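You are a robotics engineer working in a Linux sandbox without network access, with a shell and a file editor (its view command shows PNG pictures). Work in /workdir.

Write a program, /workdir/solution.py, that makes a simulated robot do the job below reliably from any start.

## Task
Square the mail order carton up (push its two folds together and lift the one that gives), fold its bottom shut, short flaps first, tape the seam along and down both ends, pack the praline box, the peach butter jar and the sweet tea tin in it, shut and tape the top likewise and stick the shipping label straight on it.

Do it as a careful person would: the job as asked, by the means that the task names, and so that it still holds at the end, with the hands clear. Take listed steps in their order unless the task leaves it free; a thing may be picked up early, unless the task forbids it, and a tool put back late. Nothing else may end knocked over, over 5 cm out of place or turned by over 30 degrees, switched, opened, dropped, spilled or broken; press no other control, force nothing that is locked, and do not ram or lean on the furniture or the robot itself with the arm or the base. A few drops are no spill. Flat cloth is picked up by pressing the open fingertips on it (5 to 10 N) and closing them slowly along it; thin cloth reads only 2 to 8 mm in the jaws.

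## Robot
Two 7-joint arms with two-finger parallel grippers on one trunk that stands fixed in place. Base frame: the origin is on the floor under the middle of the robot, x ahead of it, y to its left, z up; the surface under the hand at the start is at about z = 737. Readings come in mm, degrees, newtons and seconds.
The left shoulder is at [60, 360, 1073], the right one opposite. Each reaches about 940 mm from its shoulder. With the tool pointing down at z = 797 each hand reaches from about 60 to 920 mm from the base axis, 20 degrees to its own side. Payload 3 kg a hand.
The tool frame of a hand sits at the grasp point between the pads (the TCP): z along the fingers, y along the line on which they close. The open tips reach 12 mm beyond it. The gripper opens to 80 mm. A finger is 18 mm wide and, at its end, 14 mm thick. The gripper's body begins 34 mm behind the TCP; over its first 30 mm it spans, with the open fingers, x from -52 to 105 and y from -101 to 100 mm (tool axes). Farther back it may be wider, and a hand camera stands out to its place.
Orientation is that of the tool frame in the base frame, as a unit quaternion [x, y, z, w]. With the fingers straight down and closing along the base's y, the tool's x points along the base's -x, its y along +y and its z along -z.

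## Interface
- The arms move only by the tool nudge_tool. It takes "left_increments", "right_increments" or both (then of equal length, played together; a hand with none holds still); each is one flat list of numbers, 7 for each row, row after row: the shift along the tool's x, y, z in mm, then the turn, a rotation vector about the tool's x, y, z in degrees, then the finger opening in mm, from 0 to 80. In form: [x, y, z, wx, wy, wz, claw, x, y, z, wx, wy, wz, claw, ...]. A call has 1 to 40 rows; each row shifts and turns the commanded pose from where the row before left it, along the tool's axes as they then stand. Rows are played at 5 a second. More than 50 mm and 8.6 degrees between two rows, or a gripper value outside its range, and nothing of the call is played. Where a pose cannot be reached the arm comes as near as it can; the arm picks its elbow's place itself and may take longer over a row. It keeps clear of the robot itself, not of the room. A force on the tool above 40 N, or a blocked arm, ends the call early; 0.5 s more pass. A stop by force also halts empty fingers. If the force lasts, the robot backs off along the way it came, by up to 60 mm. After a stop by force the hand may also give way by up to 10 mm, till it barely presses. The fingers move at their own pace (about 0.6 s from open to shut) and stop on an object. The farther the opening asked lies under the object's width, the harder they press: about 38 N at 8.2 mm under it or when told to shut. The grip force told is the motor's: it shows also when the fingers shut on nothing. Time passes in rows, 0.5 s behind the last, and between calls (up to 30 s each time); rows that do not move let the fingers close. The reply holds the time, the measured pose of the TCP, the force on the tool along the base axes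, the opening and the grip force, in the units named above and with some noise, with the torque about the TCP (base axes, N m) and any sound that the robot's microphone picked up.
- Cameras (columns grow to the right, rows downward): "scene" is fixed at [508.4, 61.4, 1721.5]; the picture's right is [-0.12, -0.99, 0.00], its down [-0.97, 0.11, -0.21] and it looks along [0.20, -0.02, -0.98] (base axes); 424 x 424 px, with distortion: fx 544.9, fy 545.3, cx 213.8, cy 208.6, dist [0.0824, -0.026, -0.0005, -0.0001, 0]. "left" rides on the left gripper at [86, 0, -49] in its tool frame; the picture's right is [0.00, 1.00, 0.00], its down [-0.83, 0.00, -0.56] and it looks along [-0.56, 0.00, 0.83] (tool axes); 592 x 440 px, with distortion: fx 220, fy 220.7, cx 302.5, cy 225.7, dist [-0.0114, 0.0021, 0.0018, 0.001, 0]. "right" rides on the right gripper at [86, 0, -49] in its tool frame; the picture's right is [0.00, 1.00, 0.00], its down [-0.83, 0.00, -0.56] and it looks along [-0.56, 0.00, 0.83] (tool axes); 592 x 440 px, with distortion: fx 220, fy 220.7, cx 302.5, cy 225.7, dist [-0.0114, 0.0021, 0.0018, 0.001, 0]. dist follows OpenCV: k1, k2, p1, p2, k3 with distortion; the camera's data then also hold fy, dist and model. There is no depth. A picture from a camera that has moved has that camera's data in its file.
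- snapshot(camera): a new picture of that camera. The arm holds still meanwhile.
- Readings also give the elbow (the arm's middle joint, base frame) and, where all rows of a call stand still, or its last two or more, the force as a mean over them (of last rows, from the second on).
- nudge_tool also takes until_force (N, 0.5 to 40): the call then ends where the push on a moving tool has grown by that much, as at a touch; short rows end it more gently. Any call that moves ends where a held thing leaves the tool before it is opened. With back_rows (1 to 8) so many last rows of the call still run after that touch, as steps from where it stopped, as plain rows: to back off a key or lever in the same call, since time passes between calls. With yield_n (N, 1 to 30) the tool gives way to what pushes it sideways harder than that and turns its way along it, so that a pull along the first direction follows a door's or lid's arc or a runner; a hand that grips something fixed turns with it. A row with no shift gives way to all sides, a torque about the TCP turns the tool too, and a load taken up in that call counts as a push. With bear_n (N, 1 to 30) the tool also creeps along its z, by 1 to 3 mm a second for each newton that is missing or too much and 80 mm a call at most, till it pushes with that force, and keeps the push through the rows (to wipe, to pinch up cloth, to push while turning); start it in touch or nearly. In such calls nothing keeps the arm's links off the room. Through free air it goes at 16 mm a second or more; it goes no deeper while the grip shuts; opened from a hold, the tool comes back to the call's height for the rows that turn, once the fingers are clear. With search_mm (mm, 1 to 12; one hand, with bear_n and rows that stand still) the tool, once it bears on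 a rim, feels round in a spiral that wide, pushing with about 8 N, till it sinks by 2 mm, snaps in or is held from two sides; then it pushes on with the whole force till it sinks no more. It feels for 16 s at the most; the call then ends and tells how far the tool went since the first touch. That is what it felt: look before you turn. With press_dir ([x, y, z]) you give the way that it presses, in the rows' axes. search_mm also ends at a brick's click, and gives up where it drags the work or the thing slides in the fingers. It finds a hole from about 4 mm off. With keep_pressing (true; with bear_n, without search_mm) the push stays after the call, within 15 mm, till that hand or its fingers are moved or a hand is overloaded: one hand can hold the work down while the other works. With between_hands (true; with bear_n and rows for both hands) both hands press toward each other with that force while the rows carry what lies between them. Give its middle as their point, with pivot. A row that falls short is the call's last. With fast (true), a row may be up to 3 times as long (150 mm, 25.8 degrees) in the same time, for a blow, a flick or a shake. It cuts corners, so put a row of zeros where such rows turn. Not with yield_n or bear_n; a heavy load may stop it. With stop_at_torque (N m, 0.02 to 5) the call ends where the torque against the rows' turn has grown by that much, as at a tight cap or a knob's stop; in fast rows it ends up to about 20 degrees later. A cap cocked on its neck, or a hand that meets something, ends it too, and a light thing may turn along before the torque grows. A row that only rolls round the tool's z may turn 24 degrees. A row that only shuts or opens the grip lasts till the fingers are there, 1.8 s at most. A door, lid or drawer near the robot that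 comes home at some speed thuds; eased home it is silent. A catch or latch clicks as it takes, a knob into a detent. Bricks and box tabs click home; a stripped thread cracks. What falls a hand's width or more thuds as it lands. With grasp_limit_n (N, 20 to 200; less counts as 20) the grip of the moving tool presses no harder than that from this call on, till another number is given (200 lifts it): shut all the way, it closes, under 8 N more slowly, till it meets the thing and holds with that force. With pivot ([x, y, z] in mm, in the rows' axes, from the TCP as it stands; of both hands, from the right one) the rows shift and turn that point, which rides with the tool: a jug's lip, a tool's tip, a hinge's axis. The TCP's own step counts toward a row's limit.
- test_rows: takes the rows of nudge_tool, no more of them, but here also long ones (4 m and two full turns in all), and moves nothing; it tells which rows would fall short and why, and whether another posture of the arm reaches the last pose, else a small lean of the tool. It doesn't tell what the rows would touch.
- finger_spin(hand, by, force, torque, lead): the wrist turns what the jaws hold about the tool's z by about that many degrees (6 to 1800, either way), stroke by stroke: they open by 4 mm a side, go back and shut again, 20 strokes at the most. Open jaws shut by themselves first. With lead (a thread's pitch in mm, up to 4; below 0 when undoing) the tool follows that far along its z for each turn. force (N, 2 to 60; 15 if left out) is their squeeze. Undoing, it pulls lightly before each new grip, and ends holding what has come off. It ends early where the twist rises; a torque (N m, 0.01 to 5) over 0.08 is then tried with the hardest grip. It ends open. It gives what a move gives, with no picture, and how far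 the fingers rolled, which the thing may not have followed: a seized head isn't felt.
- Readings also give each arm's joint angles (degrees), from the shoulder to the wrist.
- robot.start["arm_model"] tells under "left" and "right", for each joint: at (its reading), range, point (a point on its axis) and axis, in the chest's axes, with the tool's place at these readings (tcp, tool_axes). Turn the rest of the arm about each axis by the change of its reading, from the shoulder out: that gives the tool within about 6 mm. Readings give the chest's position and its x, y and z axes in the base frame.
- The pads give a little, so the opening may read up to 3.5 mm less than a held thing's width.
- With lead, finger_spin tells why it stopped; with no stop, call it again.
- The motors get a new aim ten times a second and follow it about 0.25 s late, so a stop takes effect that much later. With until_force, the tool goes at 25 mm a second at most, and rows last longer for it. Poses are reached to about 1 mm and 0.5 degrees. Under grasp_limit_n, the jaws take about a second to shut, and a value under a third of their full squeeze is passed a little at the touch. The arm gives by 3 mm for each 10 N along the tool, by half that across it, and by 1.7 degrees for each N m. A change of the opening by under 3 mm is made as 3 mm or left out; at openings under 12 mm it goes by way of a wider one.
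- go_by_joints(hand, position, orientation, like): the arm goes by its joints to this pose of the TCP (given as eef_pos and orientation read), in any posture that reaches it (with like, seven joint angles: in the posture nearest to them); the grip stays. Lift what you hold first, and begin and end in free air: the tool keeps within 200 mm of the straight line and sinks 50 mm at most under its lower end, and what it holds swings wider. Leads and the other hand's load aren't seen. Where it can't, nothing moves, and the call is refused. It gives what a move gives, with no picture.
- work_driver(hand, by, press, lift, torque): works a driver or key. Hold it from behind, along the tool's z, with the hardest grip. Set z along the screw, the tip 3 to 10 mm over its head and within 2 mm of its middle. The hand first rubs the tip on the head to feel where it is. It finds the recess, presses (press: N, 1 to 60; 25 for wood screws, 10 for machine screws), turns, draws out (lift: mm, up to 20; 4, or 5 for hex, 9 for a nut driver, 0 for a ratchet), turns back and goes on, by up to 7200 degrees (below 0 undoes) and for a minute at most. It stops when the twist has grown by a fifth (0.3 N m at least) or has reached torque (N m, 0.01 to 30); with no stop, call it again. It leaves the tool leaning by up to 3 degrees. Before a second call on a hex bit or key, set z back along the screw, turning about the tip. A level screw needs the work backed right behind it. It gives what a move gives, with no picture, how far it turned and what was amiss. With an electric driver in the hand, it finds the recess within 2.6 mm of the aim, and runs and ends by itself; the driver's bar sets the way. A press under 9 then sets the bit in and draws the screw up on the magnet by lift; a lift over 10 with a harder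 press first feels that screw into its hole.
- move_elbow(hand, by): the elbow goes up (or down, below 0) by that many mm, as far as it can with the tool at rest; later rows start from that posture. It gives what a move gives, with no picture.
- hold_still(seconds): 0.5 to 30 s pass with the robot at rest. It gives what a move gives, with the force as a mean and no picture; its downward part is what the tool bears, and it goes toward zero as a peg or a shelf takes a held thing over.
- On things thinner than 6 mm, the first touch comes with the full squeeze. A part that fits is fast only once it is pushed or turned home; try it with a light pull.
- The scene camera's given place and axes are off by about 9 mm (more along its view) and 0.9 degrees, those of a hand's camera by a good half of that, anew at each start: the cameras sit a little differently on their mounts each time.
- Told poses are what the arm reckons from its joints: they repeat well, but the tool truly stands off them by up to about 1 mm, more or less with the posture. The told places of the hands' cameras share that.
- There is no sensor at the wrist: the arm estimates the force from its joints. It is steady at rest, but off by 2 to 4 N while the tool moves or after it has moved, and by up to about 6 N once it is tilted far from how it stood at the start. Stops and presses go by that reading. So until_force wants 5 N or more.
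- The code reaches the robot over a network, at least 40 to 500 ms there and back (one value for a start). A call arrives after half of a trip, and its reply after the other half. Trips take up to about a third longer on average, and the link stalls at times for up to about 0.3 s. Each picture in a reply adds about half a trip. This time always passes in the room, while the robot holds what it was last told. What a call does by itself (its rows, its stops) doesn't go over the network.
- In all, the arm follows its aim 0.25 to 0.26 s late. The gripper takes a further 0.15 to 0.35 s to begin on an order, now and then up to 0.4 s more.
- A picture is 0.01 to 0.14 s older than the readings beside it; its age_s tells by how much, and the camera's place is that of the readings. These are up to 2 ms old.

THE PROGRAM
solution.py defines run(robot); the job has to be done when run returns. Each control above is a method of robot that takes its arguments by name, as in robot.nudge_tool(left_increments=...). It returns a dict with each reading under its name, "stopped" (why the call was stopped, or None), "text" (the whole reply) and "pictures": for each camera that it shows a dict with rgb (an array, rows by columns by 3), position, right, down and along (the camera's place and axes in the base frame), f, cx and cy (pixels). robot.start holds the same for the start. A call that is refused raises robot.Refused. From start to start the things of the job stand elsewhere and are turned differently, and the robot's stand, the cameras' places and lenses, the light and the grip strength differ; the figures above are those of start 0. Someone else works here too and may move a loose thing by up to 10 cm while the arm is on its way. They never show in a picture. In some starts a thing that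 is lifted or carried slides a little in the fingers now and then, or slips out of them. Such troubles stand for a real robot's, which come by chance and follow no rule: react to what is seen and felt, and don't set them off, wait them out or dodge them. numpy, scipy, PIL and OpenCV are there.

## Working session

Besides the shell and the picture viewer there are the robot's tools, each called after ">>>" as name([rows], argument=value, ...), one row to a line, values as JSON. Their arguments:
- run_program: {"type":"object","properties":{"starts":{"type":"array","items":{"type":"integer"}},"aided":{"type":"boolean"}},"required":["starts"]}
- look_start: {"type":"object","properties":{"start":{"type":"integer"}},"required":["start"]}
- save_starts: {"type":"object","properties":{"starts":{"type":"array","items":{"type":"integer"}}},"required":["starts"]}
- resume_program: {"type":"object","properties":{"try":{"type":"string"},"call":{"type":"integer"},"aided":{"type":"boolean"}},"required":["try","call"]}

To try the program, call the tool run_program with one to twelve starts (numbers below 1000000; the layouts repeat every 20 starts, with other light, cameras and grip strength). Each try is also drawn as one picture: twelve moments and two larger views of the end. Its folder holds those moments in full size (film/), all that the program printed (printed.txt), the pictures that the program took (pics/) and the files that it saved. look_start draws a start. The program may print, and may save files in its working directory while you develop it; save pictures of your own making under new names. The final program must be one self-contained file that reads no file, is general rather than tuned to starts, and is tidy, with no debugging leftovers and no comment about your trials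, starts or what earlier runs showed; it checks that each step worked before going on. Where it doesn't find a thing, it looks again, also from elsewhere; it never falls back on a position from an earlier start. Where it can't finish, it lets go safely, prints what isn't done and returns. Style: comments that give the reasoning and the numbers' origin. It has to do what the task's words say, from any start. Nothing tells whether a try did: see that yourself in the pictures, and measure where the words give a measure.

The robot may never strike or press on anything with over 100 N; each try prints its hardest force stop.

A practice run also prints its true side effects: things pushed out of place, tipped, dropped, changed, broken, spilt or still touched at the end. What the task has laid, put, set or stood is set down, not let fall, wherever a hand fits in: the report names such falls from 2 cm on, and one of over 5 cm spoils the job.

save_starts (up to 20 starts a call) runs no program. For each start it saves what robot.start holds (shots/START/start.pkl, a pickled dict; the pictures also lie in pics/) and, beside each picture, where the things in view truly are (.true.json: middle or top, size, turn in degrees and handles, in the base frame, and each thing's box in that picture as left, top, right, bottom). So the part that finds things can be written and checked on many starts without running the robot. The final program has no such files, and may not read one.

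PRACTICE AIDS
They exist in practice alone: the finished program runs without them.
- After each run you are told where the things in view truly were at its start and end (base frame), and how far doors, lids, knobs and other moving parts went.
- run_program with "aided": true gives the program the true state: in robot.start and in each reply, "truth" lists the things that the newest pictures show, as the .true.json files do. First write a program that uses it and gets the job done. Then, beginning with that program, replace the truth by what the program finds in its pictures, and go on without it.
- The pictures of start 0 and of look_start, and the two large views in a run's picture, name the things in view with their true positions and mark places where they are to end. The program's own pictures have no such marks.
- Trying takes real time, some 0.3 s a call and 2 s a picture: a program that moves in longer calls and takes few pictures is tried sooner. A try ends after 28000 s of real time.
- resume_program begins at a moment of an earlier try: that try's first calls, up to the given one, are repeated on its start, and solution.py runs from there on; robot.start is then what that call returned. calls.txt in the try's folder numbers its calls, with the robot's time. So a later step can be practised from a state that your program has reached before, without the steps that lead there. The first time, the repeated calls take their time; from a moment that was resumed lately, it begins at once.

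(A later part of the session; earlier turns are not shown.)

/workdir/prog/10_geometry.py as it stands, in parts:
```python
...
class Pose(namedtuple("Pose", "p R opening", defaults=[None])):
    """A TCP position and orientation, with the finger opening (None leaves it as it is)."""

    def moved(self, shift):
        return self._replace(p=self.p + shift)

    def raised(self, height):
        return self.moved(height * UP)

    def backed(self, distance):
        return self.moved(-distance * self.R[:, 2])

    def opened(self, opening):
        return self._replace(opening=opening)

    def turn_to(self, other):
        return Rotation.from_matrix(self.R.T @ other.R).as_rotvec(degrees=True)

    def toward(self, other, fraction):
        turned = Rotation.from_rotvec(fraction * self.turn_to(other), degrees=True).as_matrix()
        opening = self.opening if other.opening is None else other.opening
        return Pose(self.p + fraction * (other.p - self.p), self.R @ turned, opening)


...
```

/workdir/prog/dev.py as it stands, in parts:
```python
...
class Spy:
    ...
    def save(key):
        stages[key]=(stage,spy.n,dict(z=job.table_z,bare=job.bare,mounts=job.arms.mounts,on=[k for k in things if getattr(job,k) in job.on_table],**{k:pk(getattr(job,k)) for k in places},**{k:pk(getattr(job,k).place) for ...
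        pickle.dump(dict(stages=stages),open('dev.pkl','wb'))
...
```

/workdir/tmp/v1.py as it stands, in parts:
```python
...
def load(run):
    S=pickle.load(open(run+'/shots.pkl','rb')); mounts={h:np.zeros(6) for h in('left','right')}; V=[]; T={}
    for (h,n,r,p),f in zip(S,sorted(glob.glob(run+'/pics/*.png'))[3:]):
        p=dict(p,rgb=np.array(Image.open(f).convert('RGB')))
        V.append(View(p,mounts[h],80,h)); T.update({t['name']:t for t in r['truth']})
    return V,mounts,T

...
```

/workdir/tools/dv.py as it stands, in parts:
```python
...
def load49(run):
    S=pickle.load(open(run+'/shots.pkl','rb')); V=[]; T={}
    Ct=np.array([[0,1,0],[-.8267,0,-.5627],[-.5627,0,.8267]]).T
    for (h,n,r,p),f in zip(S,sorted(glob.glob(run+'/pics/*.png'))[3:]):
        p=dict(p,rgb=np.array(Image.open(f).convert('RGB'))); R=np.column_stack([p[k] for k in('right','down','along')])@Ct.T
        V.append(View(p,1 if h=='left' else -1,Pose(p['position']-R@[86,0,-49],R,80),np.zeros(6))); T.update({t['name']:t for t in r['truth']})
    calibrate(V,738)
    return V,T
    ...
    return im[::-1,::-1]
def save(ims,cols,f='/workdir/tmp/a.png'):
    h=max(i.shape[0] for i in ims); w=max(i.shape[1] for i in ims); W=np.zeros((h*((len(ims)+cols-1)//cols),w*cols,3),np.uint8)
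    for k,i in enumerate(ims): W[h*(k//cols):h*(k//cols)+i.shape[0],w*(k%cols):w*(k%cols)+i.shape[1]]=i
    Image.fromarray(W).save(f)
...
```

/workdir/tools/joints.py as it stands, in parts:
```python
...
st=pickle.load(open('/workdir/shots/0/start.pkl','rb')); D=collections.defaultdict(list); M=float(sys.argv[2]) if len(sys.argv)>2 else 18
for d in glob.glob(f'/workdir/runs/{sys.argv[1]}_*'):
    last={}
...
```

```bash
cd /workdir && export OMP_NUM_THREADS=1 && cat > tools/proof.py <<'E'
"""proof.py RUN [starts]: per start: bottom far, bottom near, packed, top far, top near, end"""
import sys,glob,json,numpy as np,cv2
from PIL import Image
rows=[]
for d in sorted(glob.glob(f'/workdir/runs/{sys.argv[1]}_*')):
    if sys.argv[2:] and d.split('start')[1] not in sys.argv[2:]: continue
    F=sorted(glob.glob(d+'/pics/*.png'))[3:]; J=[json.load(open(f[:-3]+'json')) for f in F]
    P=np.array([j['position'] for j in J]); A=np.array([j['along'] for j in J]); D=np.array([j['down'] for j in J])
    near=[i for i in range(12,len(F)) if abs(A[i,2]+.707)<.012 and A[i,0]>.45]
    if len(near)<2: print(d,'no tape views'); continue
    far=lambda i:max((i-2,i-1),key=lambda k:P[k,0])
    hi=[i for i in near if P[i,2]>P[near[-1],2]+40]; b,t=hi[-1],near[-1]
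    c=P[t]+260*A[t]+[60,0,0]
    pk=[i for i in range(b,t) if np.linalg.norm((P[i]-c)[:2])<150 and 130<P[i,2]-c[2]<230]
    def crop(i,p,r):
        im=np.array(Image.open(F[i]).convert('RGB')); j=J[i]; R=np.array([j['right'],j['down'],j['along']])
        z=(p-P[i]); L=np.linalg.norm(z); z/=L; x=-np.array(j['right']); x-=z*(x@z); x/=np.linalg.norm(x); y=np.cross(z,x)
        u,v=np.meshgrid(np.linspace(-r,r,250),np.linspace(-r*.76,r*.76,190)); q=(L*z+u[...,None]*x+v[...,None]*y)@R.T
        return cv2.remap(im,np.float32(q[...,0]/q[...,2]*j['f']+j['cx']),np.float32(q[...,1]/q[...,2]*j['f']+j['cy']),cv2.INTER_CUBIC)
    cb=P[b]+260*A[b]+[60,0,0]; e=P[-1]+360*A[-1]
    row=np.hstack([crop(far(b),cb+[80,0,-25],120),crop(b,cb+[-50,0,-25],150),crop(pk[-1],c-[0,0,40],140),crop(far(t),c+[80,0,-25],120),crop(t,c+[-50,0,-25],150),crop(len(F)-1,e,150)])
    cv2.putText(row,d.split('start')[1],(3,16),0,.6,(255,255,0),2); rows.append(row)
Image.fromarray(np.vstack(rows)).save('/workdir/tmp/a.png')
E
python tools/proof.py 070 200 201 203 204 205
```

```text
(no output)
```

View /workdir/tmp/a.png

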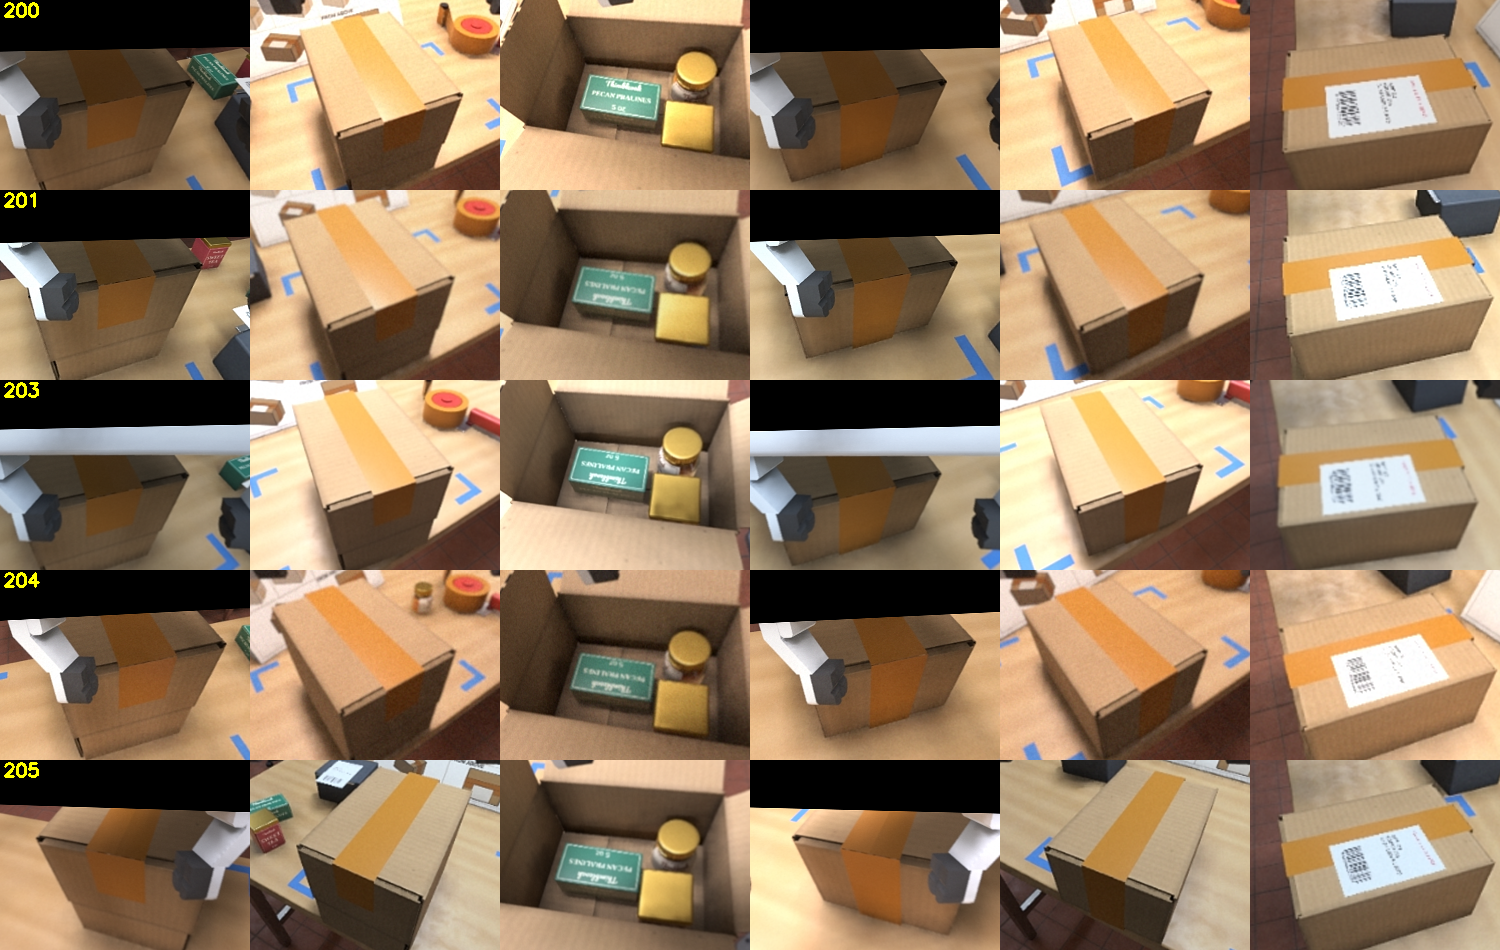

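```bash
cd /workdir && export OMP_NUM_THREADS=1 && python tools/proof.py 070 206 207 208 209
```

```text
(no output)
```

View /workdir/tmp/a.png

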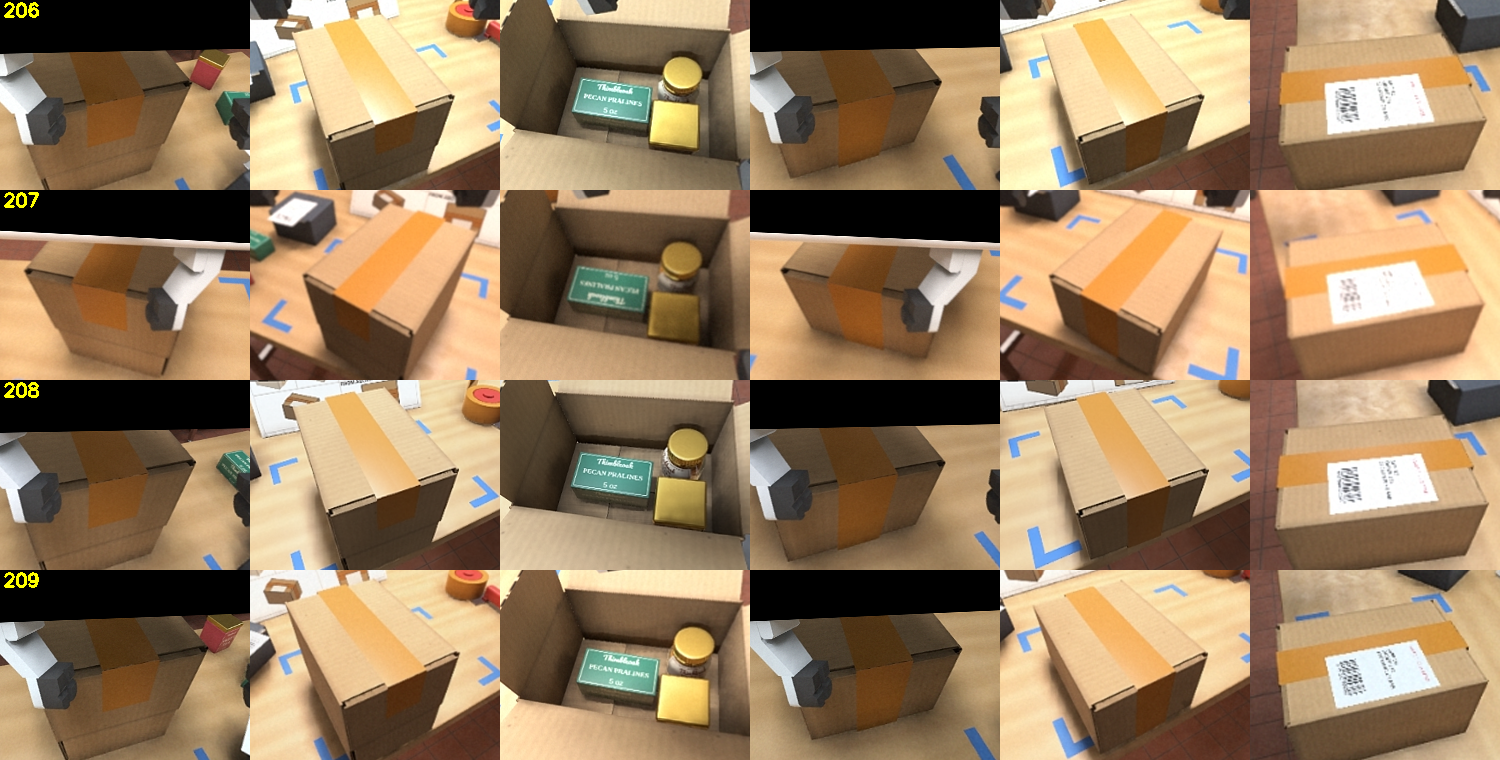

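>>> run_program(starts=[210,211,212,213,214,215,216,217,218,219], aided=false)

```text
start 210: the program ran to its end; ended at 991 s after 530 calls; force stops 0; side effects: none; picture: runs/071_start210/film.png
truly, at the start (base frame, mm): mail order carton middle [674.0, -92.0, 750.0], turned -72.0 degrees; praline box middle [744.0, 168.0, 768.0], turned 96.0 degrees; mail order carton inside top [632.0, -106.0, 822.0], turned -72.0 degrees; peach butter jar middle [615.0, -374.0, 781.0], turned -83.0 degrees; sweet tea tin middle [658.0, 138.0, 782.0], turned -104.0 degrees; shipping label middle [845.0, 151.0, 823.0], turned -103.0 degrees; mail order carton back bottom flap middle [636.0, -252.0, 759.0], turned to 0.0 degrees (shut 90.0, open 0.0); mail order carton front bottom flap middle [592.0, -119.0, 750.0], turned to 0.0 degrees (shut 90.0, open 0.0); mail order carton left bottom flap middle [586.0, -89.0, 756.0], turned to 0.0 degrees (shut 90.0, open 0.0); mail order carton left wall middle [665.0, -63.0, 756.0], turned to 2.0 degrees (shut 90.0, open 0.0); mail order carton back wall middle [718.0, -225.0, 759.0], turned to 178.0 degrees (shut 90.0, open 0.0); mail order carton left top flap middle [743.0, -38.0, 756.0], turned to 0.0 degrees (shut 90.0, open 0.0); mail order carton front top flap middle [756.0, -65.0, 750.0], turned to 0.0 degrees (shut 90.0, open 0.0)
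truly, at the end (base frame, mm): mail order carton middle [619.0, -129.0, 801.0], turned 171.0 degrees; shipping label middle [624.0, -89.0, 853.0], turned -99.0 degrees; mail order carton front top flap middle [624.0, -94.0, 851.0], turned to 90.3 degrees (shut 90.0, open 0.0); mail order carton back top flap middle [635.0, -22.0, 851.0], turned to 90.3 degrees (shut 90.0, open 0.0); mail order carton right top flap middle [564.0, -48.0, 847.0], turned to 89.9 degrees (shut 90.0, open 0.0); mail order carton back wall middle [640.0, 13.0, 801.0], turned to 90.3 degrees (shut 90.0, open 0.0); mail order carton left top flap middle [695.0, -68.0, 847.0], turned to 89.9 degrees (shut 90.0, open 0.0); mail order carton right wall middle [529.0, -42.0, 801.0], turned to 89.7 degrees (shut 90.0, open 0.0); mail order carton left wall middle [730.0, -73.0, 801.0], turned to 89.7 degrees (shut 90.0, open 0.0); label feeder middle [875.0, 144.0, 786.0], turned -103.0 degrees; red tape gun middle [700.0, -487.0, 777.0], turned 5.0 degrees
truly, parts that move: mail order carton back bottom flap turns from 90 (shut) to 0 (open) degrees: 0 at the start, -1.4 to 90.3 on the way, 90 at the end; mail order carton front bottom flap turns from 90 (shut) to 0 (open) degrees: 0 at the start, -0.6 to 90.3 on the way, 90 at the end; mail order carton left bottom flap turns from 90 (shut) to 0 (open) degrees: 0 at the start, 0 to 100.6 on the way, 89.7 at the end; mail order carton left wall turns from 90 (shut) to 0 (open) degrees: 2 at the start, 2 to 135 on the way, 89.7 at the end; mail order carton back wall turns from 90 (shut) to 0 (open) degrees: 178 at the start, 45 to 178 on the way, 90.3 at the end; mail order carton left top flap turns from 90 (shut) to 0 (open) degrees: 0 at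 the start, -8.9 to 100 on the way, 89.9 at the end; mail order carton front top flap turns from 90 (shut) to 0 (open) degrees: 0 at the start, -116.4 to 90.3 on the way, 90.3 at the end; mail order carton back top flap turns from 90 (shut) to 0 (open) degrees: 0 at the start, -116.5 to 90.4 on the way, 90.3 at the end
The parcel is packed, taped and labelled.

start 211: the program ran to its end; ended at 644 s after 328 calls; force stops 0; side effects: none; picture: runs/071_start211/film.png
truly, at the start (base frame, mm): mail order carton middle [681.0, 27.0, 745.0], turned -93.0 degrees; praline box middle [756.0, 266.0, 764.0], turned 66.0 degrees; mail order carton inside top [636.0, 30.0, 817.0], turned -93.0 degrees; peach butter jar middle [665.0, -250.0, 777.0], turned -52.0 degrees; sweet tea tin middle [643.0, 231.0, 777.0], turned 11.0 degrees; shipping label middle [870.0, 201.0, 819.0], turned -121.0 degrees; mail order carton back bottom flap middle [586.0, -107.0, 754.0], turned to 0.0 degrees (shut 90.0, open 0.0); mail order carton back wall middle [673.0, -112.0, 754.0], turned to 178.0 degrees (shut 90.0, open 0.0); mail order carton front bottom flap middle [595.0, 32.0, 745.0], turned to 0.0 degrees (shut 90.0, open 0.0); mail order carton back top flap middle [759.0, -117.0, 754.0], turned to 0.0 degrees (shut 90.0, open 0.0); mail order carton left bottom flap middle [600.0, 62.0, 752.0], turned to 0.0 degrees (shut 90.0, open 0.0); mail order carton left wall middle [683.0, 57.0, 752.0], turned to 2.0 degrees (shut 90.0, open 0.0); mail order carton front top flap middle [767.0, 22.0, 745.0], turned to 0.0 degrees (shut 90.0, open 0.0); mail order carton left top flap middle [765.0, 52.0, 752.0], turned to 0.0 degrees (shut 90.0, open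 0.0); red tape gun middle [760.0, -377.0, 773.0], turned 7.0 degrees; label feeder middle [897.0, 185.0, 781.0], turned -121.0 degrees
truly, at the end (base frame, mm): mail order carton middle [652.0, -84.0, 865.0], turned -4.0 degrees; praline box middle [758.0, 276.0, 764.0], turned 66.0 degrees; mail order carton inside top [657.0, -12.0, 910.0], turned -4.0 degrees; peach butter jar middle [566.0, -457.0, 777.0], turned -52.0 degrees; sweet tea tin middle [652.0, 273.0, 777.0], turned 11.0 degrees; shipping label middle [870.0, 201.0, 819.0], turned -121.0 degrees; mail order carton front bottom flap middle [654.0, -56.0, 938.0], turned to 51.8 degrees (shut 90.0, open 0.0); mail order carton back bottom flap middle [660.0, 32.0, 938.0], turned to 51.6 degrees (shut 90.0, open 0.0); mail order carton left bottom flap middle [591.0, -8.0, 914.0], turned to 87.0 degrees (shut 90.0, open 0.0); mail order carton back wall middle [662.0, 60.0, 865.0], turned to 90.2 degrees (shut 90.0, open 0.0); mail order carton left wall middle [555.0, -5.0, 865.0], turned to 89.8 degrees (shut 90.0, open 0.0); mail order carton right bottom flap middle [723.0, -16.0, 914.0], turned to 87.0 degrees (shut 90.0, open 0.0); mail order carton front top flap middle [652.0, -83.0, 779.0], turned to 0.9 degrees (shut 90.0, open 0.0); mail order carton back top flap middle [662.0, 59.0, 779.0], turned to 1.4 degrees (shut 90.0, open 0.0); mail order carton left top flap middle [556.0, -5.0, 783.0], turned to 0.4 degrees (shut 90.0, open 0.0); red tape gun middle [796.0, -136.0, 793.0], turned 22.0 degrees
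truly, parts that move: mail order carton back bottom flap turns from 90 (shut) to 0 (open) degrees: 0 at the start, -1.5 to 90.3 on the way, 51.6 at the end; mail order carton back wall turns from 90 (shut) to 0 (open) degrees: 178 at the start, 45.4 to 178 on the way, 90.2 at the end; mail order carton front bottom flap turns from 90 (shut) to 0 (open) degrees: 0 at the start, -0.9 to 90.3 on the way, 51.8 at the end; mail order carton back top flap turns from 90 (shut) to 0 (open) degrees: 0 at the start, 0 to 3 on the way, 1.4 at the end; mail order carton left bottom flap turns from 90 (shut) to 0 (open) degrees: 0 at the start, 0 to 101.4 on the way, 87 at the end; mail order carton left wall turns from 90 (shut) to 0 (open) degrees: 2 at the start, 2 to 134.6 on the way, 89.8 at the end; mail order carton front top flap turns from 90 (shut) to 0 (open) degrees: 0 at the start, -0.1 to 1.6 on the way, 0.9 at the end; mail order carton left top flap turns from 90 (shut) to 0 (open) degrees: 0 at the start, 0 to 0.4 on the way, 0.4 at the end
Trying to make room for the carton: it has slipped out of the left hand.
Trying to tape the bottom: it has slipped out of the right hand.
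Trying to tape the bottom: the tape gun cannot be found.
Trying to tape the bottom: the tape gun cannot be found.
Trying to tape the bottom: the tape gun cannot be found.
Not done: tape the bottom; turn the carton over; see it stand upright; spread the top flaps; pack the goods; fold the short top flaps; fold the long top flaps; tape the top; stick the label on; see the label sit straight

start 212: the program ran to its end; ended at 1040 s after 525 calls; force stops 0; side effects: none; picture: runs/071_start212/film.png
truly, at the start (base frame, mm): mail order carton middle [716.0, -35.0, 733.0], turned -86.0 degrees; praline box middle [690.0, 268.0, 751.0], turned 178.0 degrees; mail order carton inside top [671.0, -38.0, 805.0], turned -86.0 degrees; peach butter jar middle [651.0, -360.0, 764.0], turned -76.0 degrees; sweet tea tin middle [652.0, 172.0, 765.0], turned -172.0 degrees; shipping label middle [812.0, 177.0, 806.0], turned -86.0 degrees; mail order carton back bottom flap middle [638.0, -180.0, 742.0], turned to 0.0 degrees (shut 90.0, open 0.0); mail order carton back wall middle [725.0, -174.0, 742.0], turned to 178.0 degrees (shut 90.0, open 0.0); mail order carton front bottom flap middle [629.0, -40.0, 733.0], turned to 0.0 degrees (shut 90.0, open 0.0); mail order carton left bottom flap middle [631.0, -10.0, 739.0], turned to 0.0 degrees (shut 90.0, open 0.0); mail order carton back top flap middle [811.0, -169.0, 742.0], turned to 0.0 degrees (shut 90.0, open 0.0); mail order carton left wall middle [714.0, -5.0, 739.0], turned to 2.0 degrees (shut 90.0, open 0.0); mail order carton front top flap middle [802.0, -29.0, 733.0], turned to 0.0 degrees (shut 90.0, open 0.0); mail order carton left top flap middle [796.0, 1.0, 739.0],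 turned to 0.0 degrees (shut 90.0, open 0.0); red tape gun middle [794.0, -417.0, 760.0], turned 14.0 degrees; label feeder middle [843.0, 179.0, 769.0], turned -86.0 degrees
truly, at the end (base frame, mm): mail order carton middle [666.0, -104.0, 784.0], turned -176.0 degrees; praline box middle [689.0, -33.0, 758.0], turned 5.0 degrees; shipping label middle [812.0, 177.0, 806.0], turned -86.0 degrees; mail order carton back top flap middle [657.0, 16.0, 861.0], turned to 41.9 degrees (shut 90.0, open 0.0); mail order carton front top flap middle [664.0, -80.0, 861.0], turned to 41.7 degrees (shut 90.0, open 0.0); mail order carton right top flap middle [595.0, -37.0, 833.0], turned to 86.0 degrees (shut 90.0, open 0.0); mail order carton back wall middle [655.0, 40.0, 784.0], turned to 90.2 degrees (shut 90.0, open 0.0); mail order carton right wall middle [559.0, -40.0, 784.0], turned to 89.8 degrees (shut 90.0, open 0.0); mail order carton left top flap middle [727.0, -27.0, 833.0], turned to 86.0 degrees (shut 90.0, open 0.0); mail order carton back bottom flap middle [658.0, 4.0, 733.0], turned to 90.0 degrees (shut 90.0, open 0.0); label feeder middle [843.0, 179.0, 769.0], turned -86.0 degrees; mail order carton left bottom flap middle [727.0, -27.0, 737.0], turned to 89.7 degrees (shut 90.0, open 0.0); red tape gun middle [809.0, -485.0, 777.0], turned 15.0 degrees
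truly, parts that move: mail order carton back bottom flap turns from 90 (shut) to 0 (open) degrees: 0 at the start, -1.6 to 90.3 on the way, 90 at the end; mail order carton back wall turns from 90 (shut) to 0 (open) degrees: 178 at the start, 45 to 178 on the way, 90.2 at the end; mail order carton front bottom flap turns from 90 (shut) to 0 (open) degrees: 0 at the start, -1.4 to 90.3 on the way, 90 at the end; mail order carton left bottom flap turns from 90 (shut) to 0 (open) degrees: 0 at the start, 0 to 102.1 on the way, 89.7 at the end; mail order carton back top flap turns from 90 (shut) to 0 (open) degrees: 0 at the start, -115.4 to 90.5 on the way, 41.9 at the end; mail order carton left wall turns from 90 (shut) to 0 (open) degrees: 2 at the start, 2 to 135 on the way, 89.8 at the end; mail order carton front top flap turns from 90 (shut) to 0 (open) degrees: 0 at the start, -114.6 to 90.3 on the way, 41.7 at the end; mail order carton left top flap turns from 90 (shut) to 0 (open) degrees: 0 at the start, -10.7 to 99.7 on the way, 86 at the end
Trying to tape the top: it has slipped out of the right hand.
Trying to tape the top: the tape gun cannot be found.
Trying to tape the top: the tape gun cannot be found.
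Trying to tape the top: the tape gun cannot be found.
Not done: tape the top; stick the label on; see the label sit straight

start 213: the program ran to its end; ended at 1061 s after 504 calls; force stops 0; side effects: none; picture: runs/071_start213/film.png
truly, at the start (base frame, mm): mail order carton middle [726.0, 58.0, 735.0], turned -94.0 degrees; praline box middle [707.0, 234.0, 753.0], turned 137.0 degrees; mail order carton inside top [681.0, 61.0, 807.0], turned -94.0 degrees; peach butter jar middle [619.0, -255.0, 766.0], turned -84.0 degrees; sweet tea tin middle [666.0, 349.0, 767.0], turned -101.0 degrees; shipping label middle [849.0, 255.0, 808.0], turned -94.0 degrees; mail order carton back bottom flap middle [630.0, -75.0, 744.0], turned to 0.0 degrees (shut 90.0, open 0.0); mail order carton back wall middle [716.0, -81.0, 744.0], turned to 178.0 degrees (shut 90.0, open 0.0); mail order carton front bottom flap middle [640.0, 64.0, 735.0], turned to 0.0 degrees (shut 90.0, open 0.0); mail order carton left bottom flap middle [645.0, 94.0, 741.0], turned to 0.0 degrees (shut 90.0, open 0.0); mail order carton back top flap middle [802.0, -87.0, 744.0], turned to 0.0 degrees (shut 90.0, open 0.0); red tape gun middle [753.0, -331.0, 762.0], turned 6.0 degrees; mail order carton left wall middle [728.0, 88.0, 741.0], turned to 2.0 degrees (shut 90.0, open 0.0); mail order carton front top flap middle [812.0, 52.0, 735.0], turned to 0.0 degrees (shut 90.0, open 0.0)
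truly, at the end (base frame, mm): mail order carton middle [672.0, -49.0, 786.0], turned 174.0 degrees; shipping label middle [671.0, -10.0, 839.0], turned -96.0 degrees; mail order carton front top flap middle [675.0, -13.0, 836.0], turned to 90.3 degrees (shut 90.0, open 0.0); mail order carton back top flap middle [682.0, 59.0, 836.0], turned to 90.2 degrees (shut 90.0, open 0.0); mail order carton right top flap middle [613.0, 29.0, 833.0], turned to 89.9 degrees (shut 90.0, open 0.0); mail order carton back wall middle [686.0, 94.0, 786.0], turned to 90.2 degrees (shut 90.0, open 0.0); mail order carton left top flap middle [745.0, 16.0, 833.0], turned to 89.9 degrees (shut 90.0, open 0.0); mail order carton right wall middle [578.0, 33.0, 786.0], turned to 89.8 degrees (shut 90.0, open 0.0); mail order carton left wall middle [780.0, 12.0, 786.0], turned to 89.8 degrees (shut 90.0, open 0.0); red tape gun middle [753.0, -332.0, 762.0], turned 7.0 degrees; label feeder middle [880.0, 253.0, 771.0], turned -94.0 degrees
truly, parts that move: mail order carton back bottom flap turns from 90 (shut) to 0 (open) degrees: 0 at the start, -1.5 to 90.3 on the way, 90 at the end; mail order carton back wall turns from 90 (shut) to 0 (open) degrees: 178 at the start, 45.8 to 178 on the way, 90.2 at the end; mail order carton front bottom flap turns from 90 (shut) to 0 (open) degrees: 0 at the start, -1.6 to 90.3 on the way, 90 at the end; mail order carton left bottom flap turns from 90 (shut) to 0 (open) degrees: 0 at the start, 0 to 101.8 on the way, 89.7 at the end; mail order carton back top flap turns from 90 (shut) to 0 (open) degrees: 0 at the start, -115 to 90.4 on the way, 90.2 at the end; mail order carton left wall turns from 90 (shut) to 0 (open) degrees: 2 at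 the start, 2 to 134.2 on the way, 89.8 at the end; mail order carton front top flap turns from 90 (shut) to 0 (open) degrees: 0 at the start, -114.4 to 90.3 on the way, 90.3 at the end; mail order carton left top flap turns from 90 (shut) to 0 (open) degrees: 0 at the start, -8.7 to 99.6 on the way, 89.9 at the end
The parcel is packed, taped and labelled.

start 214: the program ran to its end; ended at 1256 s after 550 calls; force stops 0; side effects: none; picture: runs/071_start214/film.png
truly, at the start (base frame, mm): mail order carton middle [703.0, -62.0, 733.0], turned -75.0 degrees; praline box middle [714.0, 126.0, 752.0], turned -34.0 degrees; mail order carton inside top [660.0, -73.0, 805.0], turned -75.0 degrees; peach butter jar middle [614.0, -316.0, 765.0], turned -82.0 degrees; sweet tea tin middle [607.0, 182.0, 765.0], turned 131.0 degrees; shipping label middle [858.0, 197.0, 807.0], turned -122.0 degrees; mail order carton back bottom flap middle [656.0, -219.0, 742.0], turned to 0.0 degrees (shut 90.0, open 0.0); mail order carton back wall middle [739.0, -197.0, 742.0], turned to 178.0 degrees (shut 90.0, open 0.0); mail order carton front bottom flap middle [620.0, -84.0, 733.0], turned to 0.0 degrees (shut 90.0, open 0.0); red tape gun middle [703.0, -464.0, 761.0], turned 0.0 degrees; mail order carton left bottom flap middle [616.0, -54.0, 740.0], turned to 0.0 degrees (shut 90.0, open 0.0); mail order carton back top flap middle [823.0, -175.0, 742.0], turned to 0.0 degrees (shut 90.0, open 0.0); mail order carton left wall middle [696.0, -33.0, 740.0], turned to 2.0 degrees (shut 90.0, open 0.0); mail order carton front top flap middle [787.0, -40.0, 733.0], turned to 0.0 degrees (shut 90.0, open 0.0); mail order carton left top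 flap middle [775.0, -11.0, 740.0], turned to 0.0 degrees (shut 90.0, open 0.0); label feeder middle [884.0, 181.0, 769.0], turned -122.0 degrees
truly, at the end (base frame, mm): mail order carton middle [647.0, -119.0, 784.0], turned 172.0 degrees; shipping label middle [644.0, -79.0, 837.0], turned -98.0 degrees; mail order carton front top flap middle [651.0, -84.0, 835.0], turned to 90.2 degrees (shut 90.0, open 0.0); mail order carton back top flap middle [660.0, -12.0, 835.0], turned to 90.3 degrees (shut 90.0, open 0.0); mail order carton right top flap middle [590.0, -39.0, 831.0], turned to 89.9 degrees (shut 90.0, open 0.0); mail order carton left top flap middle [721.0, -57.0, 831.0], turned to 89.9 degrees (shut 90.0, open 0.0); mail order carton back wall middle [665.0, 23.0, 784.0], turned to 90.3 degrees (shut 90.0, open 0.0); mail order carton right wall middle [555.0, -35.0, 784.0], turned to 89.7 degrees (shut 90.0, open 0.0); mail order carton left wall middle [757.0, -61.0, 784.0], turned to 89.7 degrees (shut 90.0, open 0.0); label feeder middle [884.0, 181.0, 769.0], turned -122.0 degrees; red tape gun middle [703.0, -460.0, 761.0], turned 0.0 degrees
truly, parts that move: mail order carton back bottom flap turns from 90 (shut) to 0 (open) degrees: 0 at the start, -1.4 to 90.3 on the way, 90 at the end; mail order carton back wall turns from 90 (shut) to 0 (open) degrees: 178 at the start, 45 to 178 on the way, 90.3 at the end; mail order carton front bottom flap turns from 90 (shut) to 0 (open) degrees: 0 at the start, -0.7 to 90.3 on the way, 90 at the end; mail order carton left bottom flap turns from 90 (shut) to 0 (open) degrees: 0 at the start, 0 to 100.9 on the way, 89.7 at the end; mail order carton back top flap turns from 90 (shut) to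 0 (open) degrees: 0 at the start, -117.6 to 90.5 on the way, 90.3 at the end; mail order carton left wall turns from 90 (shut) to 0 (open) degrees: 2 at the start, 2 to 135 on the way, 89.7 at the end; mail order carton front top flap turns from 90 (shut) to 0 (open) degrees: 0 at the start, -117.3 to 90.3 on the way, 90.2 at the end; mail order carton left top flap turns from 90 (shut) to 0 (open) degrees: 0 at the start, -8.2 to 100.9 on the way, 89.9 at the end
The parcel is packed, taped and labelled.

start 215: the program ran to its end; ended at 984 s after 507 calls; force stops 0; side effects: none; picture: runs/071_start215/film.png
truly, at the start (base frame, mm): mail order carton middle [741.0, 34.0, 732.0], turned -94.0 degrees; praline box middle [756.0, 222.0, 750.0], turned 118.0 degrees; mail order carton inside top [697.0, 37.0, 804.0], turned -94.0 degrees; peach butter jar middle [735.0, -243.0, 763.0], turned -81.0 degrees; sweet tea tin middle [748.0, 338.0, 764.0], turned -155.0 degrees; shipping label middle [847.0, 235.0, 805.0], turned -89.0 degrees; mail order carton back bottom flap middle [646.0, -100.0, 741.0], turned to 0.0 degrees (shut 90.0, open 0.0); mail order carton back wall middle [732.0, -105.0, 741.0], turned to 178.0 degrees (shut 90.0, open 0.0); mail order carton back top flap middle [818.0, -111.0, 741.0], turned to 0.0 degrees (shut 90.0, open 0.0); mail order carton front bottom flap middle [655.0, 40.0, 732.0], turned to 0.0 degrees (shut 90.0, open 0.0); mail order carton left bottom flap middle [661.0, 69.0, 738.0], turned to 0.0 degrees (shut 90.0, open 0.0); mail order carton left wall middle [743.0, 64.0, 738.0], turned to 2.0 degrees (shut 90.0, open 0.0)
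truly, at the end (base frame, mm): mail order carton middle [707.0, -88.0, 783.0], turned 172.0 degrees; shipping label middle [709.0, -49.0, 836.0], turned -99.0 degrees; mail order carton front top flap middle [712.0, -53.0, 833.0], turned to 90.2 degrees (shut 90.0, open 0.0); mail order carton back top flap middle [722.0, 18.0, 833.0], turned to 90.3 degrees (shut 90.0, open 0.0); mail order carton right top flap middle [652.0, -8.0, 829.0], turned to 89.9 degrees (shut 90.0, open 0.0); mail order carton left top flap middle [782.0, -27.0, 829.0], turned to 89.9 degrees (shut 90.0, open 0.0); mail order carton back wall middle [727.0, 54.0, 783.0], turned to 90.3 degrees (shut 90.0, open 0.0); mail order carton right wall middle [616.0, -2.0, 783.0], turned to 89.7 degrees (shut 90.0, open 0.0); mail order carton left wall middle [818.0, -32.0, 783.0], turned to 89.7 degrees (shut 90.0, open 0.0); label feeder middle [878.0, 235.0, 768.0], turned -89.0 degrees; red tape gun middle [911.0, -360.0, 759.0], turned 8.0 degrees
truly, parts that move: mail order carton back bottom flap turns from 90 (shut) to 0 (open) degrees: 0 at the start, -1.5 to 90.3 on the way, 90 at the end; mail order carton back wall turns from 90 (shut) to 0 (open) degrees: 178 at the start, 47.1 to 178 on the way, 90.3 at the end; mail order carton back top flap turns from 90 (shut) to 0 (open) degrees: 0 at the start, -114.6 to 90.4 on the way, 90.3 at the end; mail order carton front bottom flap turns from 90 (shut) to 0 (open) degrees: 0 at the start, -1.5 to 90.3 on the way, 90 at the end; mail order carton left bottom flap turns from 90 (shut) to 0 (open) degrees: 0 at the start, 0 to 101.6 on the way, 89.7 at the end; mail order carton left wall turns from 90 (shut) to 0 (open) degrees: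 2 at the start, 2 to 132.9 on the way, 89.7 at the end; mail order carton left top flap turns from 90 (shut) to 0 (open) degrees: 0 at the start, -8.6 to 99.4 on the way, 89.9 at the end; mail order carton front top flap turns from 90 (shut) to 0 (open) degrees: 0 at the start, -115.5 to 90.3 on the way, 90.2 at the end
The parcel is packed, taped and labelled.

start 216: the program ran to its end; ended at 1137 s after 530 calls; force stops 0; side effects: none; picture: runs/071_start216/film.png
truly, at the start (base frame, mm): mail order carton middle [703.0, -125.0, 737.0], turned -77.0 degrees; praline box middle [720.0, 155.0, 755.0], turned -20.0 degrees; mail order carton inside top [659.0, -135.0, 809.0], turned -77.0 degrees; peach butter jar middle [678.0, -417.0, 768.0], turned -68.0 degrees; sweet tea tin middle [720.0, 44.0, 769.0], turned -114.0 degrees; shipping label middle [912.0, 72.0, 810.0], turned -64.0 degrees; mail order carton back bottom flap middle [649.0, -281.0, 746.0], turned to 0.0 degrees (shut 90.0, open 0.0); mail order carton back wall middle [733.0, -262.0, 746.0], turned to 178.0 degrees (shut 90.0, open 0.0); mail order carton left wall middle [696.0, -96.0, 743.0], turned to 2.0 degrees (shut 90.0, open 0.0); red tape gun middle [734.0, -556.0, 764.0], turned -5.0 degrees; mail order carton left top flap middle [777.0, -78.0, 743.0], turned to 0.0 degrees (shut 90.0, open 0.0); mail order carton left bottom flap middle [616.0, -114.0, 743.0], turned to 0.0 degrees (shut 90.0, open 0.0); label feeder middle [940.0, 86.0, 773.0], turned -64.0 degrees; mail order carton front bottom flap middle [619.0, -144.0, 737.0], turned to 0.0 degrees (shut 90.0, open 0.0); mail order carton front top flap middle [787.0, -107.0, 737.0],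 turned to 0.0 degrees (shut 90.0, open 0.0)
truly, at the end (base frame, mm): mail order carton middle [674.0, -233.0, 787.0], turned 172.0 degrees; shipping label middle [677.0, -192.0, 840.0], turned -98.0 degrees; mail order carton front top flap middle [679.0, -197.0, 838.0], turned to 90.2 degrees (shut 90.0, open 0.0); mail order carton back top flap middle [688.0, -126.0, 838.0], turned to 90.2 degrees (shut 90.0, open 0.0); mail order carton right top flap middle [618.0, -153.0, 834.0], turned to 89.9 degrees (shut 90.0, open 0.0); mail order carton left top flap middle [749.0, -170.0, 834.0], turned to 89.9 degrees (shut 90.0, open 0.0); mail order carton back wall middle [693.0, -90.0, 788.0], turned to 90.2 degrees (shut 90.0, open 0.0); mail order carton right wall middle [583.0, -148.0, 788.0], turned to 89.8 degrees (shut 90.0, open 0.0); mail order carton left wall middle [785.0, -175.0, 788.0], turned to 89.8 degrees (shut 90.0, open 0.0); red tape gun middle [735.0, -555.0, 764.0], turned -5.0 degrees; label feeder middle [940.0, 85.0, 773.0], turned -64.0 degrees
truly, parts that move: mail order carton back bottom flap turns from 90 (shut) to 0 (open) degrees: 0 at the start, -1.5 to 90.3 on the way, 90 at the end; mail order carton back wall turns from 90 (shut) to 0 (open) degrees: 178 at the start, 45.1 to 178 on the way, 90.2 at the end; mail order carton left wall turns from 90 (shut) to 0 (open) degrees: 2 at the start, 2 to 134.9 on the way, 89.8 at the end; mail order carton left top flap turns from 90 (shut) to 0 (open) degrees: 0 at the start, -9.7 to 101.1 on the way, 89.9 at the end; mail order carton left bottom flap turns from 90 (shut) to 0 (open) degrees: 0 at the start, 0 to 101.6 on the way, 89.7 at the end; mail order carton front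 bottom flap turns from 90 (shut) to 0 (open) degrees: 0 at the start, -1.5 to 90.3 on the way, 90 at the end; mail order carton front top flap turns from 90 (shut) to 0 (open) degrees: 0 at the start, -115.5 to 90.3 on the way, 90.2 at the end; mail order carton back top flap turns from 90 (shut) to 0 (open) degrees: 0 at the start, -113.8 to 90.5 on the way, 90.2 at the end
The parcel is packed, taped and labelled.

start 217: the program ran to its end; ended at 1105 s after 502 calls; force stops 0; side effects: none; picture: runs/071_start217/film.png
truly, at the start (base frame, mm): mail order carton middle [698.0, -83.0, 741.0], turned -91.0 degrees; praline box middle [693.0, 197.0, 759.0], turned -124.0 degrees; mail order carton inside top [654.0, -82.0, 813.0], turned -91.0 degrees; peach butter jar middle [627.0, -370.0, 772.0], turned -78.0 degrees; sweet tea tin middle [593.0, 98.0, 773.0], turned -79.0 degrees; shipping label middle [837.0, 99.0, 814.0], turned -94.0 degrees; mail order carton back bottom flap middle [611.0, -222.0, 750.0], turned to 0.0 degrees (shut 90.0, open 0.0); mail order carton left bottom flap middle [616.0, -52.0, 747.0], turned to 0.0 degrees (shut 90.0, open 0.0); mail order carton front bottom flap middle [612.0, -82.0, 741.0], turned to 0.0 degrees (shut 90.0, open 0.0); mail order carton left wall middle [699.0, -53.0, 747.0], turned to 2.0 degrees (shut 90.0, open 0.0); mail order carton back wall middle [697.0, -223.0, 750.0], turned to 178.0 degrees (shut 90.0, open 0.0); mail order carton left top flap middle [781.0, -54.0, 747.0], turned to 0.0 degrees (shut 90.0, open 0.0); label feeder middle [868.0, 97.0, 777.0], turned -94.0 degrees; mail order carton back top flap middle [783.0, -224.0, 750.0], turned to 0.0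 degrees (shut 90.0, open 0.0)
truly, at the end (base frame, mm): mail order carton middle [615.0, -117.0, 792.0], turned 172.0 degrees; shipping label middle [614.0, -75.0, 844.0], turned -99.0 degrees; mail order carton front top flap middle [620.0, -82.0, 842.0], turned to 90.2 degrees (shut 90.0, open 0.0); mail order carton back top flap middle [630.0, -10.0, 842.0], turned to 90.3 degrees (shut 90.0, open 0.0); mail order carton right top flap middle [559.0, -36.0, 838.0], turned to 89.9 degrees (shut 90.0, open 0.0); mail order carton left top flap middle [690.0, -56.0, 838.0], turned to 89.9 degrees (shut 90.0, open 0.0); mail order carton back wall middle [635.0, 25.0, 792.0], turned to 90.3 degrees (shut 90.0, open 0.0); mail order carton right wall middle [524.0, -31.0, 792.0], turned to 89.7 degrees (shut 90.0, open 0.0); mail order carton left wall middle [725.0, -61.0, 792.0], turned to 89.7 degrees (shut 90.0, open 0.0); label feeder middle [867.0, 96.0, 777.0], turned -94.0 degrees; carton leaflet middle [927.0, -214.0, 872.0], turned -89.0 degrees; red tape gun middle [718.0, -501.0, 768.0], turned -5.0 degrees
truly, parts that move: mail order carton back bottom flap turns from 90 (shut) to 0 (open) degrees: 0 at the start, -1.4 to 90.3 on the way, 90 at the end; mail order carton left bottom flap turns from 90 (shut) to 0 (open) degrees: 0 at the start, 0 to 101.6 on the way, 89.7 at the end; mail order carton front bottom flap turns from 90 (shut) to 0 (open) degrees: 0 at the start, -0.9 to 90.3 on the way, 90 at the end; mail order carton left wall turns from 90 (shut) to 0 (open) degrees: 2 at the start, 2 to 135 on the way, 89.7 at the end; mail order carton back wall turns from 90 (shut) to 0 (open) degrees: 178 at the start, 45 to 178 on the way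, 90.3 at the end; mail order carton left top flap turns from 90 (shut) to 0 (open) degrees: 0 at the start, -7.5 to 101.1 on the way, 89.9 at the end; mail order carton back top flap turns from 90 (shut) to 0 (open) degrees: 0 at the start, -116.8 to 90.6 on the way, 90.3 at the end; mail order carton front top flap turns from 90 (shut) to 0 (open) degrees: 0 at the start, -115.8 to 90.3 on the way, 90.2 at the end
The parcel is packed, taped and labelled.

start 218: the program ran to its end; ended at 1170 s after 617 calls; force stops 0; side effects: none; picture: runs/071_start218/film.png
truly, at the start (base frame, mm): mail order carton middle [724.0, -71.0, 750.0], turned -82.0 degrees; praline box middle [696.0, 199.0, 768.0], turned 112.0 degrees; mail order carton inside top [680.0, -78.0, 822.0], turned -82.0 degrees; peach butter jar middle [605.0, -316.0, 782.0], turned -113.0 degrees; sweet tea tin middle [866.0, 63.0, 782.0], turned 40.0 degrees; shipping label middle [833.0, 190.0, 824.0], turned -104.0 degrees; mail order carton back bottom flap middle [659.0, -223.0, 759.0], turned to 0.0 degrees (shut 90.0, open 0.0); mail order carton left bottom flap middle [638.0, -54.0, 757.0], turned to 0.0 degrees (shut 90.0, open 0.0); mail order carton left wall middle [719.0, -42.0, 757.0], turned to 2.0 degrees (shut 90.0, open 0.0); mail order carton front bottom flap middle [638.0, -84.0, 750.0], turned to 0.0 degrees (shut 90.0, open 0.0); red tape gun middle [710.0, -413.0, 777.0], turned -6.0 degrees; mail order carton back wall middle [744.0, -210.0, 759.0], turned to 178.0 degrees (shut 90.0, open 0.0); label feeder middle [863.0, 183.0, 786.0], turned -104.0 degrees; mail order carton left top flap middle [801.0, -29.0, 757.0], turned to 0.0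 degrees (shut 90.0, open 0.0); mail order carton front top flap middle [809.0, -59.0, 750.0], turned to 0.0 degrees (shut 90.0, open 0.0); mail order carton back top flap middle [830.0, -197.0, 759.0], turned to 0.0 degrees (shut 90.0, open 0.0)
truly, at the end (base frame, mm): mail order carton middle [629.0, -102.0, 801.0], turned 174.0 degrees; shipping label middle [629.0, -62.0, 854.0], turned -96.0 degrees; mail order carton front top flap middle [633.0, -66.0, 851.0], turned to 90.3 degrees (shut 90.0, open 0.0); mail order carton back top flap middle [640.0, 6.0, 851.0], turned to 90.3 degrees (shut 90.0, open 0.0); mail order carton right top flap middle [571.0, -23.0, 848.0], turned to 89.9 degrees (shut 90.0, open 0.0); mail order carton back wall middle [644.0, 41.0, 801.0], turned to 90.2 degrees (shut 90.0, open 0.0); mail order carton left top flap middle [703.0, -37.0, 848.0], turned to 89.9 degrees (shut 90.0, open 0.0); mail order carton right wall middle [536.0, -20.0, 801.0], turned to 89.8 degrees (shut 90.0, open 0.0); mail order carton left wall middle [738.0, -41.0, 801.0], turned to 89.8 degrees (shut 90.0, open 0.0); label feeder middle [863.0, 183.0, 786.0], turned -104.0 degrees; red tape gun middle [710.0, -409.0, 777.0], turned -6.0 degrees
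truly, parts that move: mail order carton back bottom flap turns from 90 (shut) to 0 (open) degrees: 0 at the start, -1.5 to 90.3 on the way, 90 at the end; mail order carton left bottom flap turns from 90 (shut) to 0 (open) degrees: 0 at the start, 0 to 100.2 on the way, 89.7 at the end; mail order carton left wall turns from 90 (shut) to 0 (open) degrees: 2 at the start, 2 to 133.6 on the way, 89.8 at the end; mail order carton front bottom flap turns from 90 (shut) to 0 (open) degrees: 0 at the start, -1.3 to 90.3 on the way, 90 at the end; mail order carton back wall turns from 90 (shut) to 0 (open) degrees: 178 at the start, 46.4 to 178 on the way, 90.2 at the end; mail order carton left top flap turns from 90 (shut) to 0 (open) degrees: 0 at the start, -9.5 to 100.4 on the way, 89.9 at the end; mail order carton front top flap turns from 90 (shut) to 0 (open) degrees: 0 at the start, -115.2 to 90.3 on the way, 90.3 at the end; mail order carton back top flap turns from 90 (shut) to 0 (open) degrees: 0 at the start, -113.7 to 90.4 on the way, 90.3 at the end
Trying to tape the top: it has slipped out of the right hand.
The parcel is packed, taped and labelled.

start 219: the program ran to its end; ended at 1131 s after 510 calls; force stops 0; side effects: none; picture: runs/071_start219/film.png
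truly, at the start (base frame, mm): mail order carton middle [694.0, -4.0, 738.0], turned -70.0 degrees; praline box middle [634.0, 291.0, 756.0], turned -114.0 degrees; mail order carton inside top [652.0, -19.0, 810.0], turned -70.0 degrees; peach butter jar middle [717.0, -314.0, 769.0], turned -81.0 degrees; sweet tea tin middle [651.0, 164.0, 770.0], turned 82.0 degrees; shipping label middle [827.0, 167.0, 811.0], turned -93.0 degrees; mail order carton left bottom flap middle [606.0, -3.0, 744.0], turned to 0.0 degrees (shut 90.0, open 0.0); mail order carton back bottom flap middle [659.0, -165.0, 747.0], turned to 0.0 degrees (shut 90.0, open 0.0); mail order carton left wall middle [683.0, 25.0, 744.0], turned to 2.0 degrees (shut 90.0, open 0.0); mail order carton front bottom flap middle [612.0, -33.0, 738.0], turned to 0.0 degrees (shut 90.0, open 0.0); mail order carton back wall middle [741.0, -136.0, 747.0], turned to 178.0 degrees (shut 90.0, open 0.0); mail order carton left top flap middle [761.0, 52.0, 744.0], turned to 0.0 degrees (shut 90.0, open 0.0); mail order carton front top flap middle [775.0, 25.0, 738.0], turned to 0.0 degrees (shut 90.0, open 0.0); label feeder middle [858.0, 165.0, 774.0], turned -93.0 degrees
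truly, at the end (base frame, mm): mail order carton middle [666.0, -86.0, 788.0], turned -176.0 degrees; shipping label middle [659.0, -47.0, 841.0], turned -87.0 degrees; mail order carton back top flap middle [658.0, 22.0, 839.0], turned to 90.3 degrees (shut 90.0, open 0.0); mail order carton front top flap middle [663.0, -51.0, 839.0], turned to 90.3 degrees (shut 90.0, open 0.0); mail order carton right top flap middle [595.0, -19.0, 835.0], turned to 89.9 degrees (shut 90.0, open 0.0); mail order carton back wall middle [656.0, 57.0, 789.0], turned to 90.3 degrees (shut 90.0, open 0.0); mail order carton left top flap middle [727.0, -10.0, 835.0], turned to 89.9 degrees (shut 90.0, open 0.0); mail order carton right wall middle [559.0, -21.0, 788.0], turned to 89.7 degrees (shut 90.0, open 0.0); mail order carton left wall middle [762.0, -8.0, 789.0], turned to 89.7 degrees (shut 90.0, open 0.0); label feeder middle [858.0, 165.0, 774.0], turned -93.0 degrees; red tape gun middle [802.0, -441.0, 765.0], turned 0.0 degrees
truly, parts that move: mail order carton left bottom flap turns from 90 (shut) to 0 (open) degrees: 0 at the start, 0 to 98.9 on the way, 89.7 at the end; mail order carton back bottom flap turns from 90 (shut) to 0 (open) degrees: 0 at the start, -1.6 to 90.3 on the way, 90 at the end; mail order carton left wall turns from 90 (shut) to 0 (open) degrees: 2 at the start, 2 to 135 on the way, 89.7 at the end; mail order carton front bottom flap turns from 90 (shut) to 0 (open) degrees: 0 at the start, -1.5 to 90.3 on the way, 90 at the end; mail order carton back wall turns from 90 (shut) to 0 (open) degrees: 178 at the start, 45 to 178 on the way, 90.3 at the end; mail order carton left top flap turns from 90 (shut) to 0 (open) degrees: 0 at the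 start, -9 to 99.2 on the way, 89.9 at the end; mail order carton front top flap turns from 90 (shut) to 0 (open) degrees: 0 at the start, -112.9 to 90.3 on the way, 90.3 at the end; mail order carton back top flap turns from 90 (shut) to 0 (open) degrees: 0 at the start, -115 to 90.4 on the way, 90.3 at the end
The parcel is packed, taped and labelled.
```

```bash
cd /workdir && python - <<'E'
import glob,numpy as np
from PIL import Image
rows=[]
for s in (211,212):
    F=sorted(glob.glob(f'runs/071_start{s}/pics/*right.png'))[-6:]
    ims=[np.array(Image.open(F[i]).convert('RGB'))[::-1,::-1][60:380,96:496] for i in (0,2)]
    f=sorted(glob.glob(f'runs/071_start{s}/film/*.png'))[-1]
    ims=[np.array(Image.fromarray(i).resize((525,420),Image.BICUBIC)) for i in ims]+[np.array(Image.open(f).convert('RGB').resize((420,420)))]
    rows.append(np.hstack(ims))
Image.fromarray(np.vstack(rows)).save('tmp/a.png')
E
```

```text
(no output)
```

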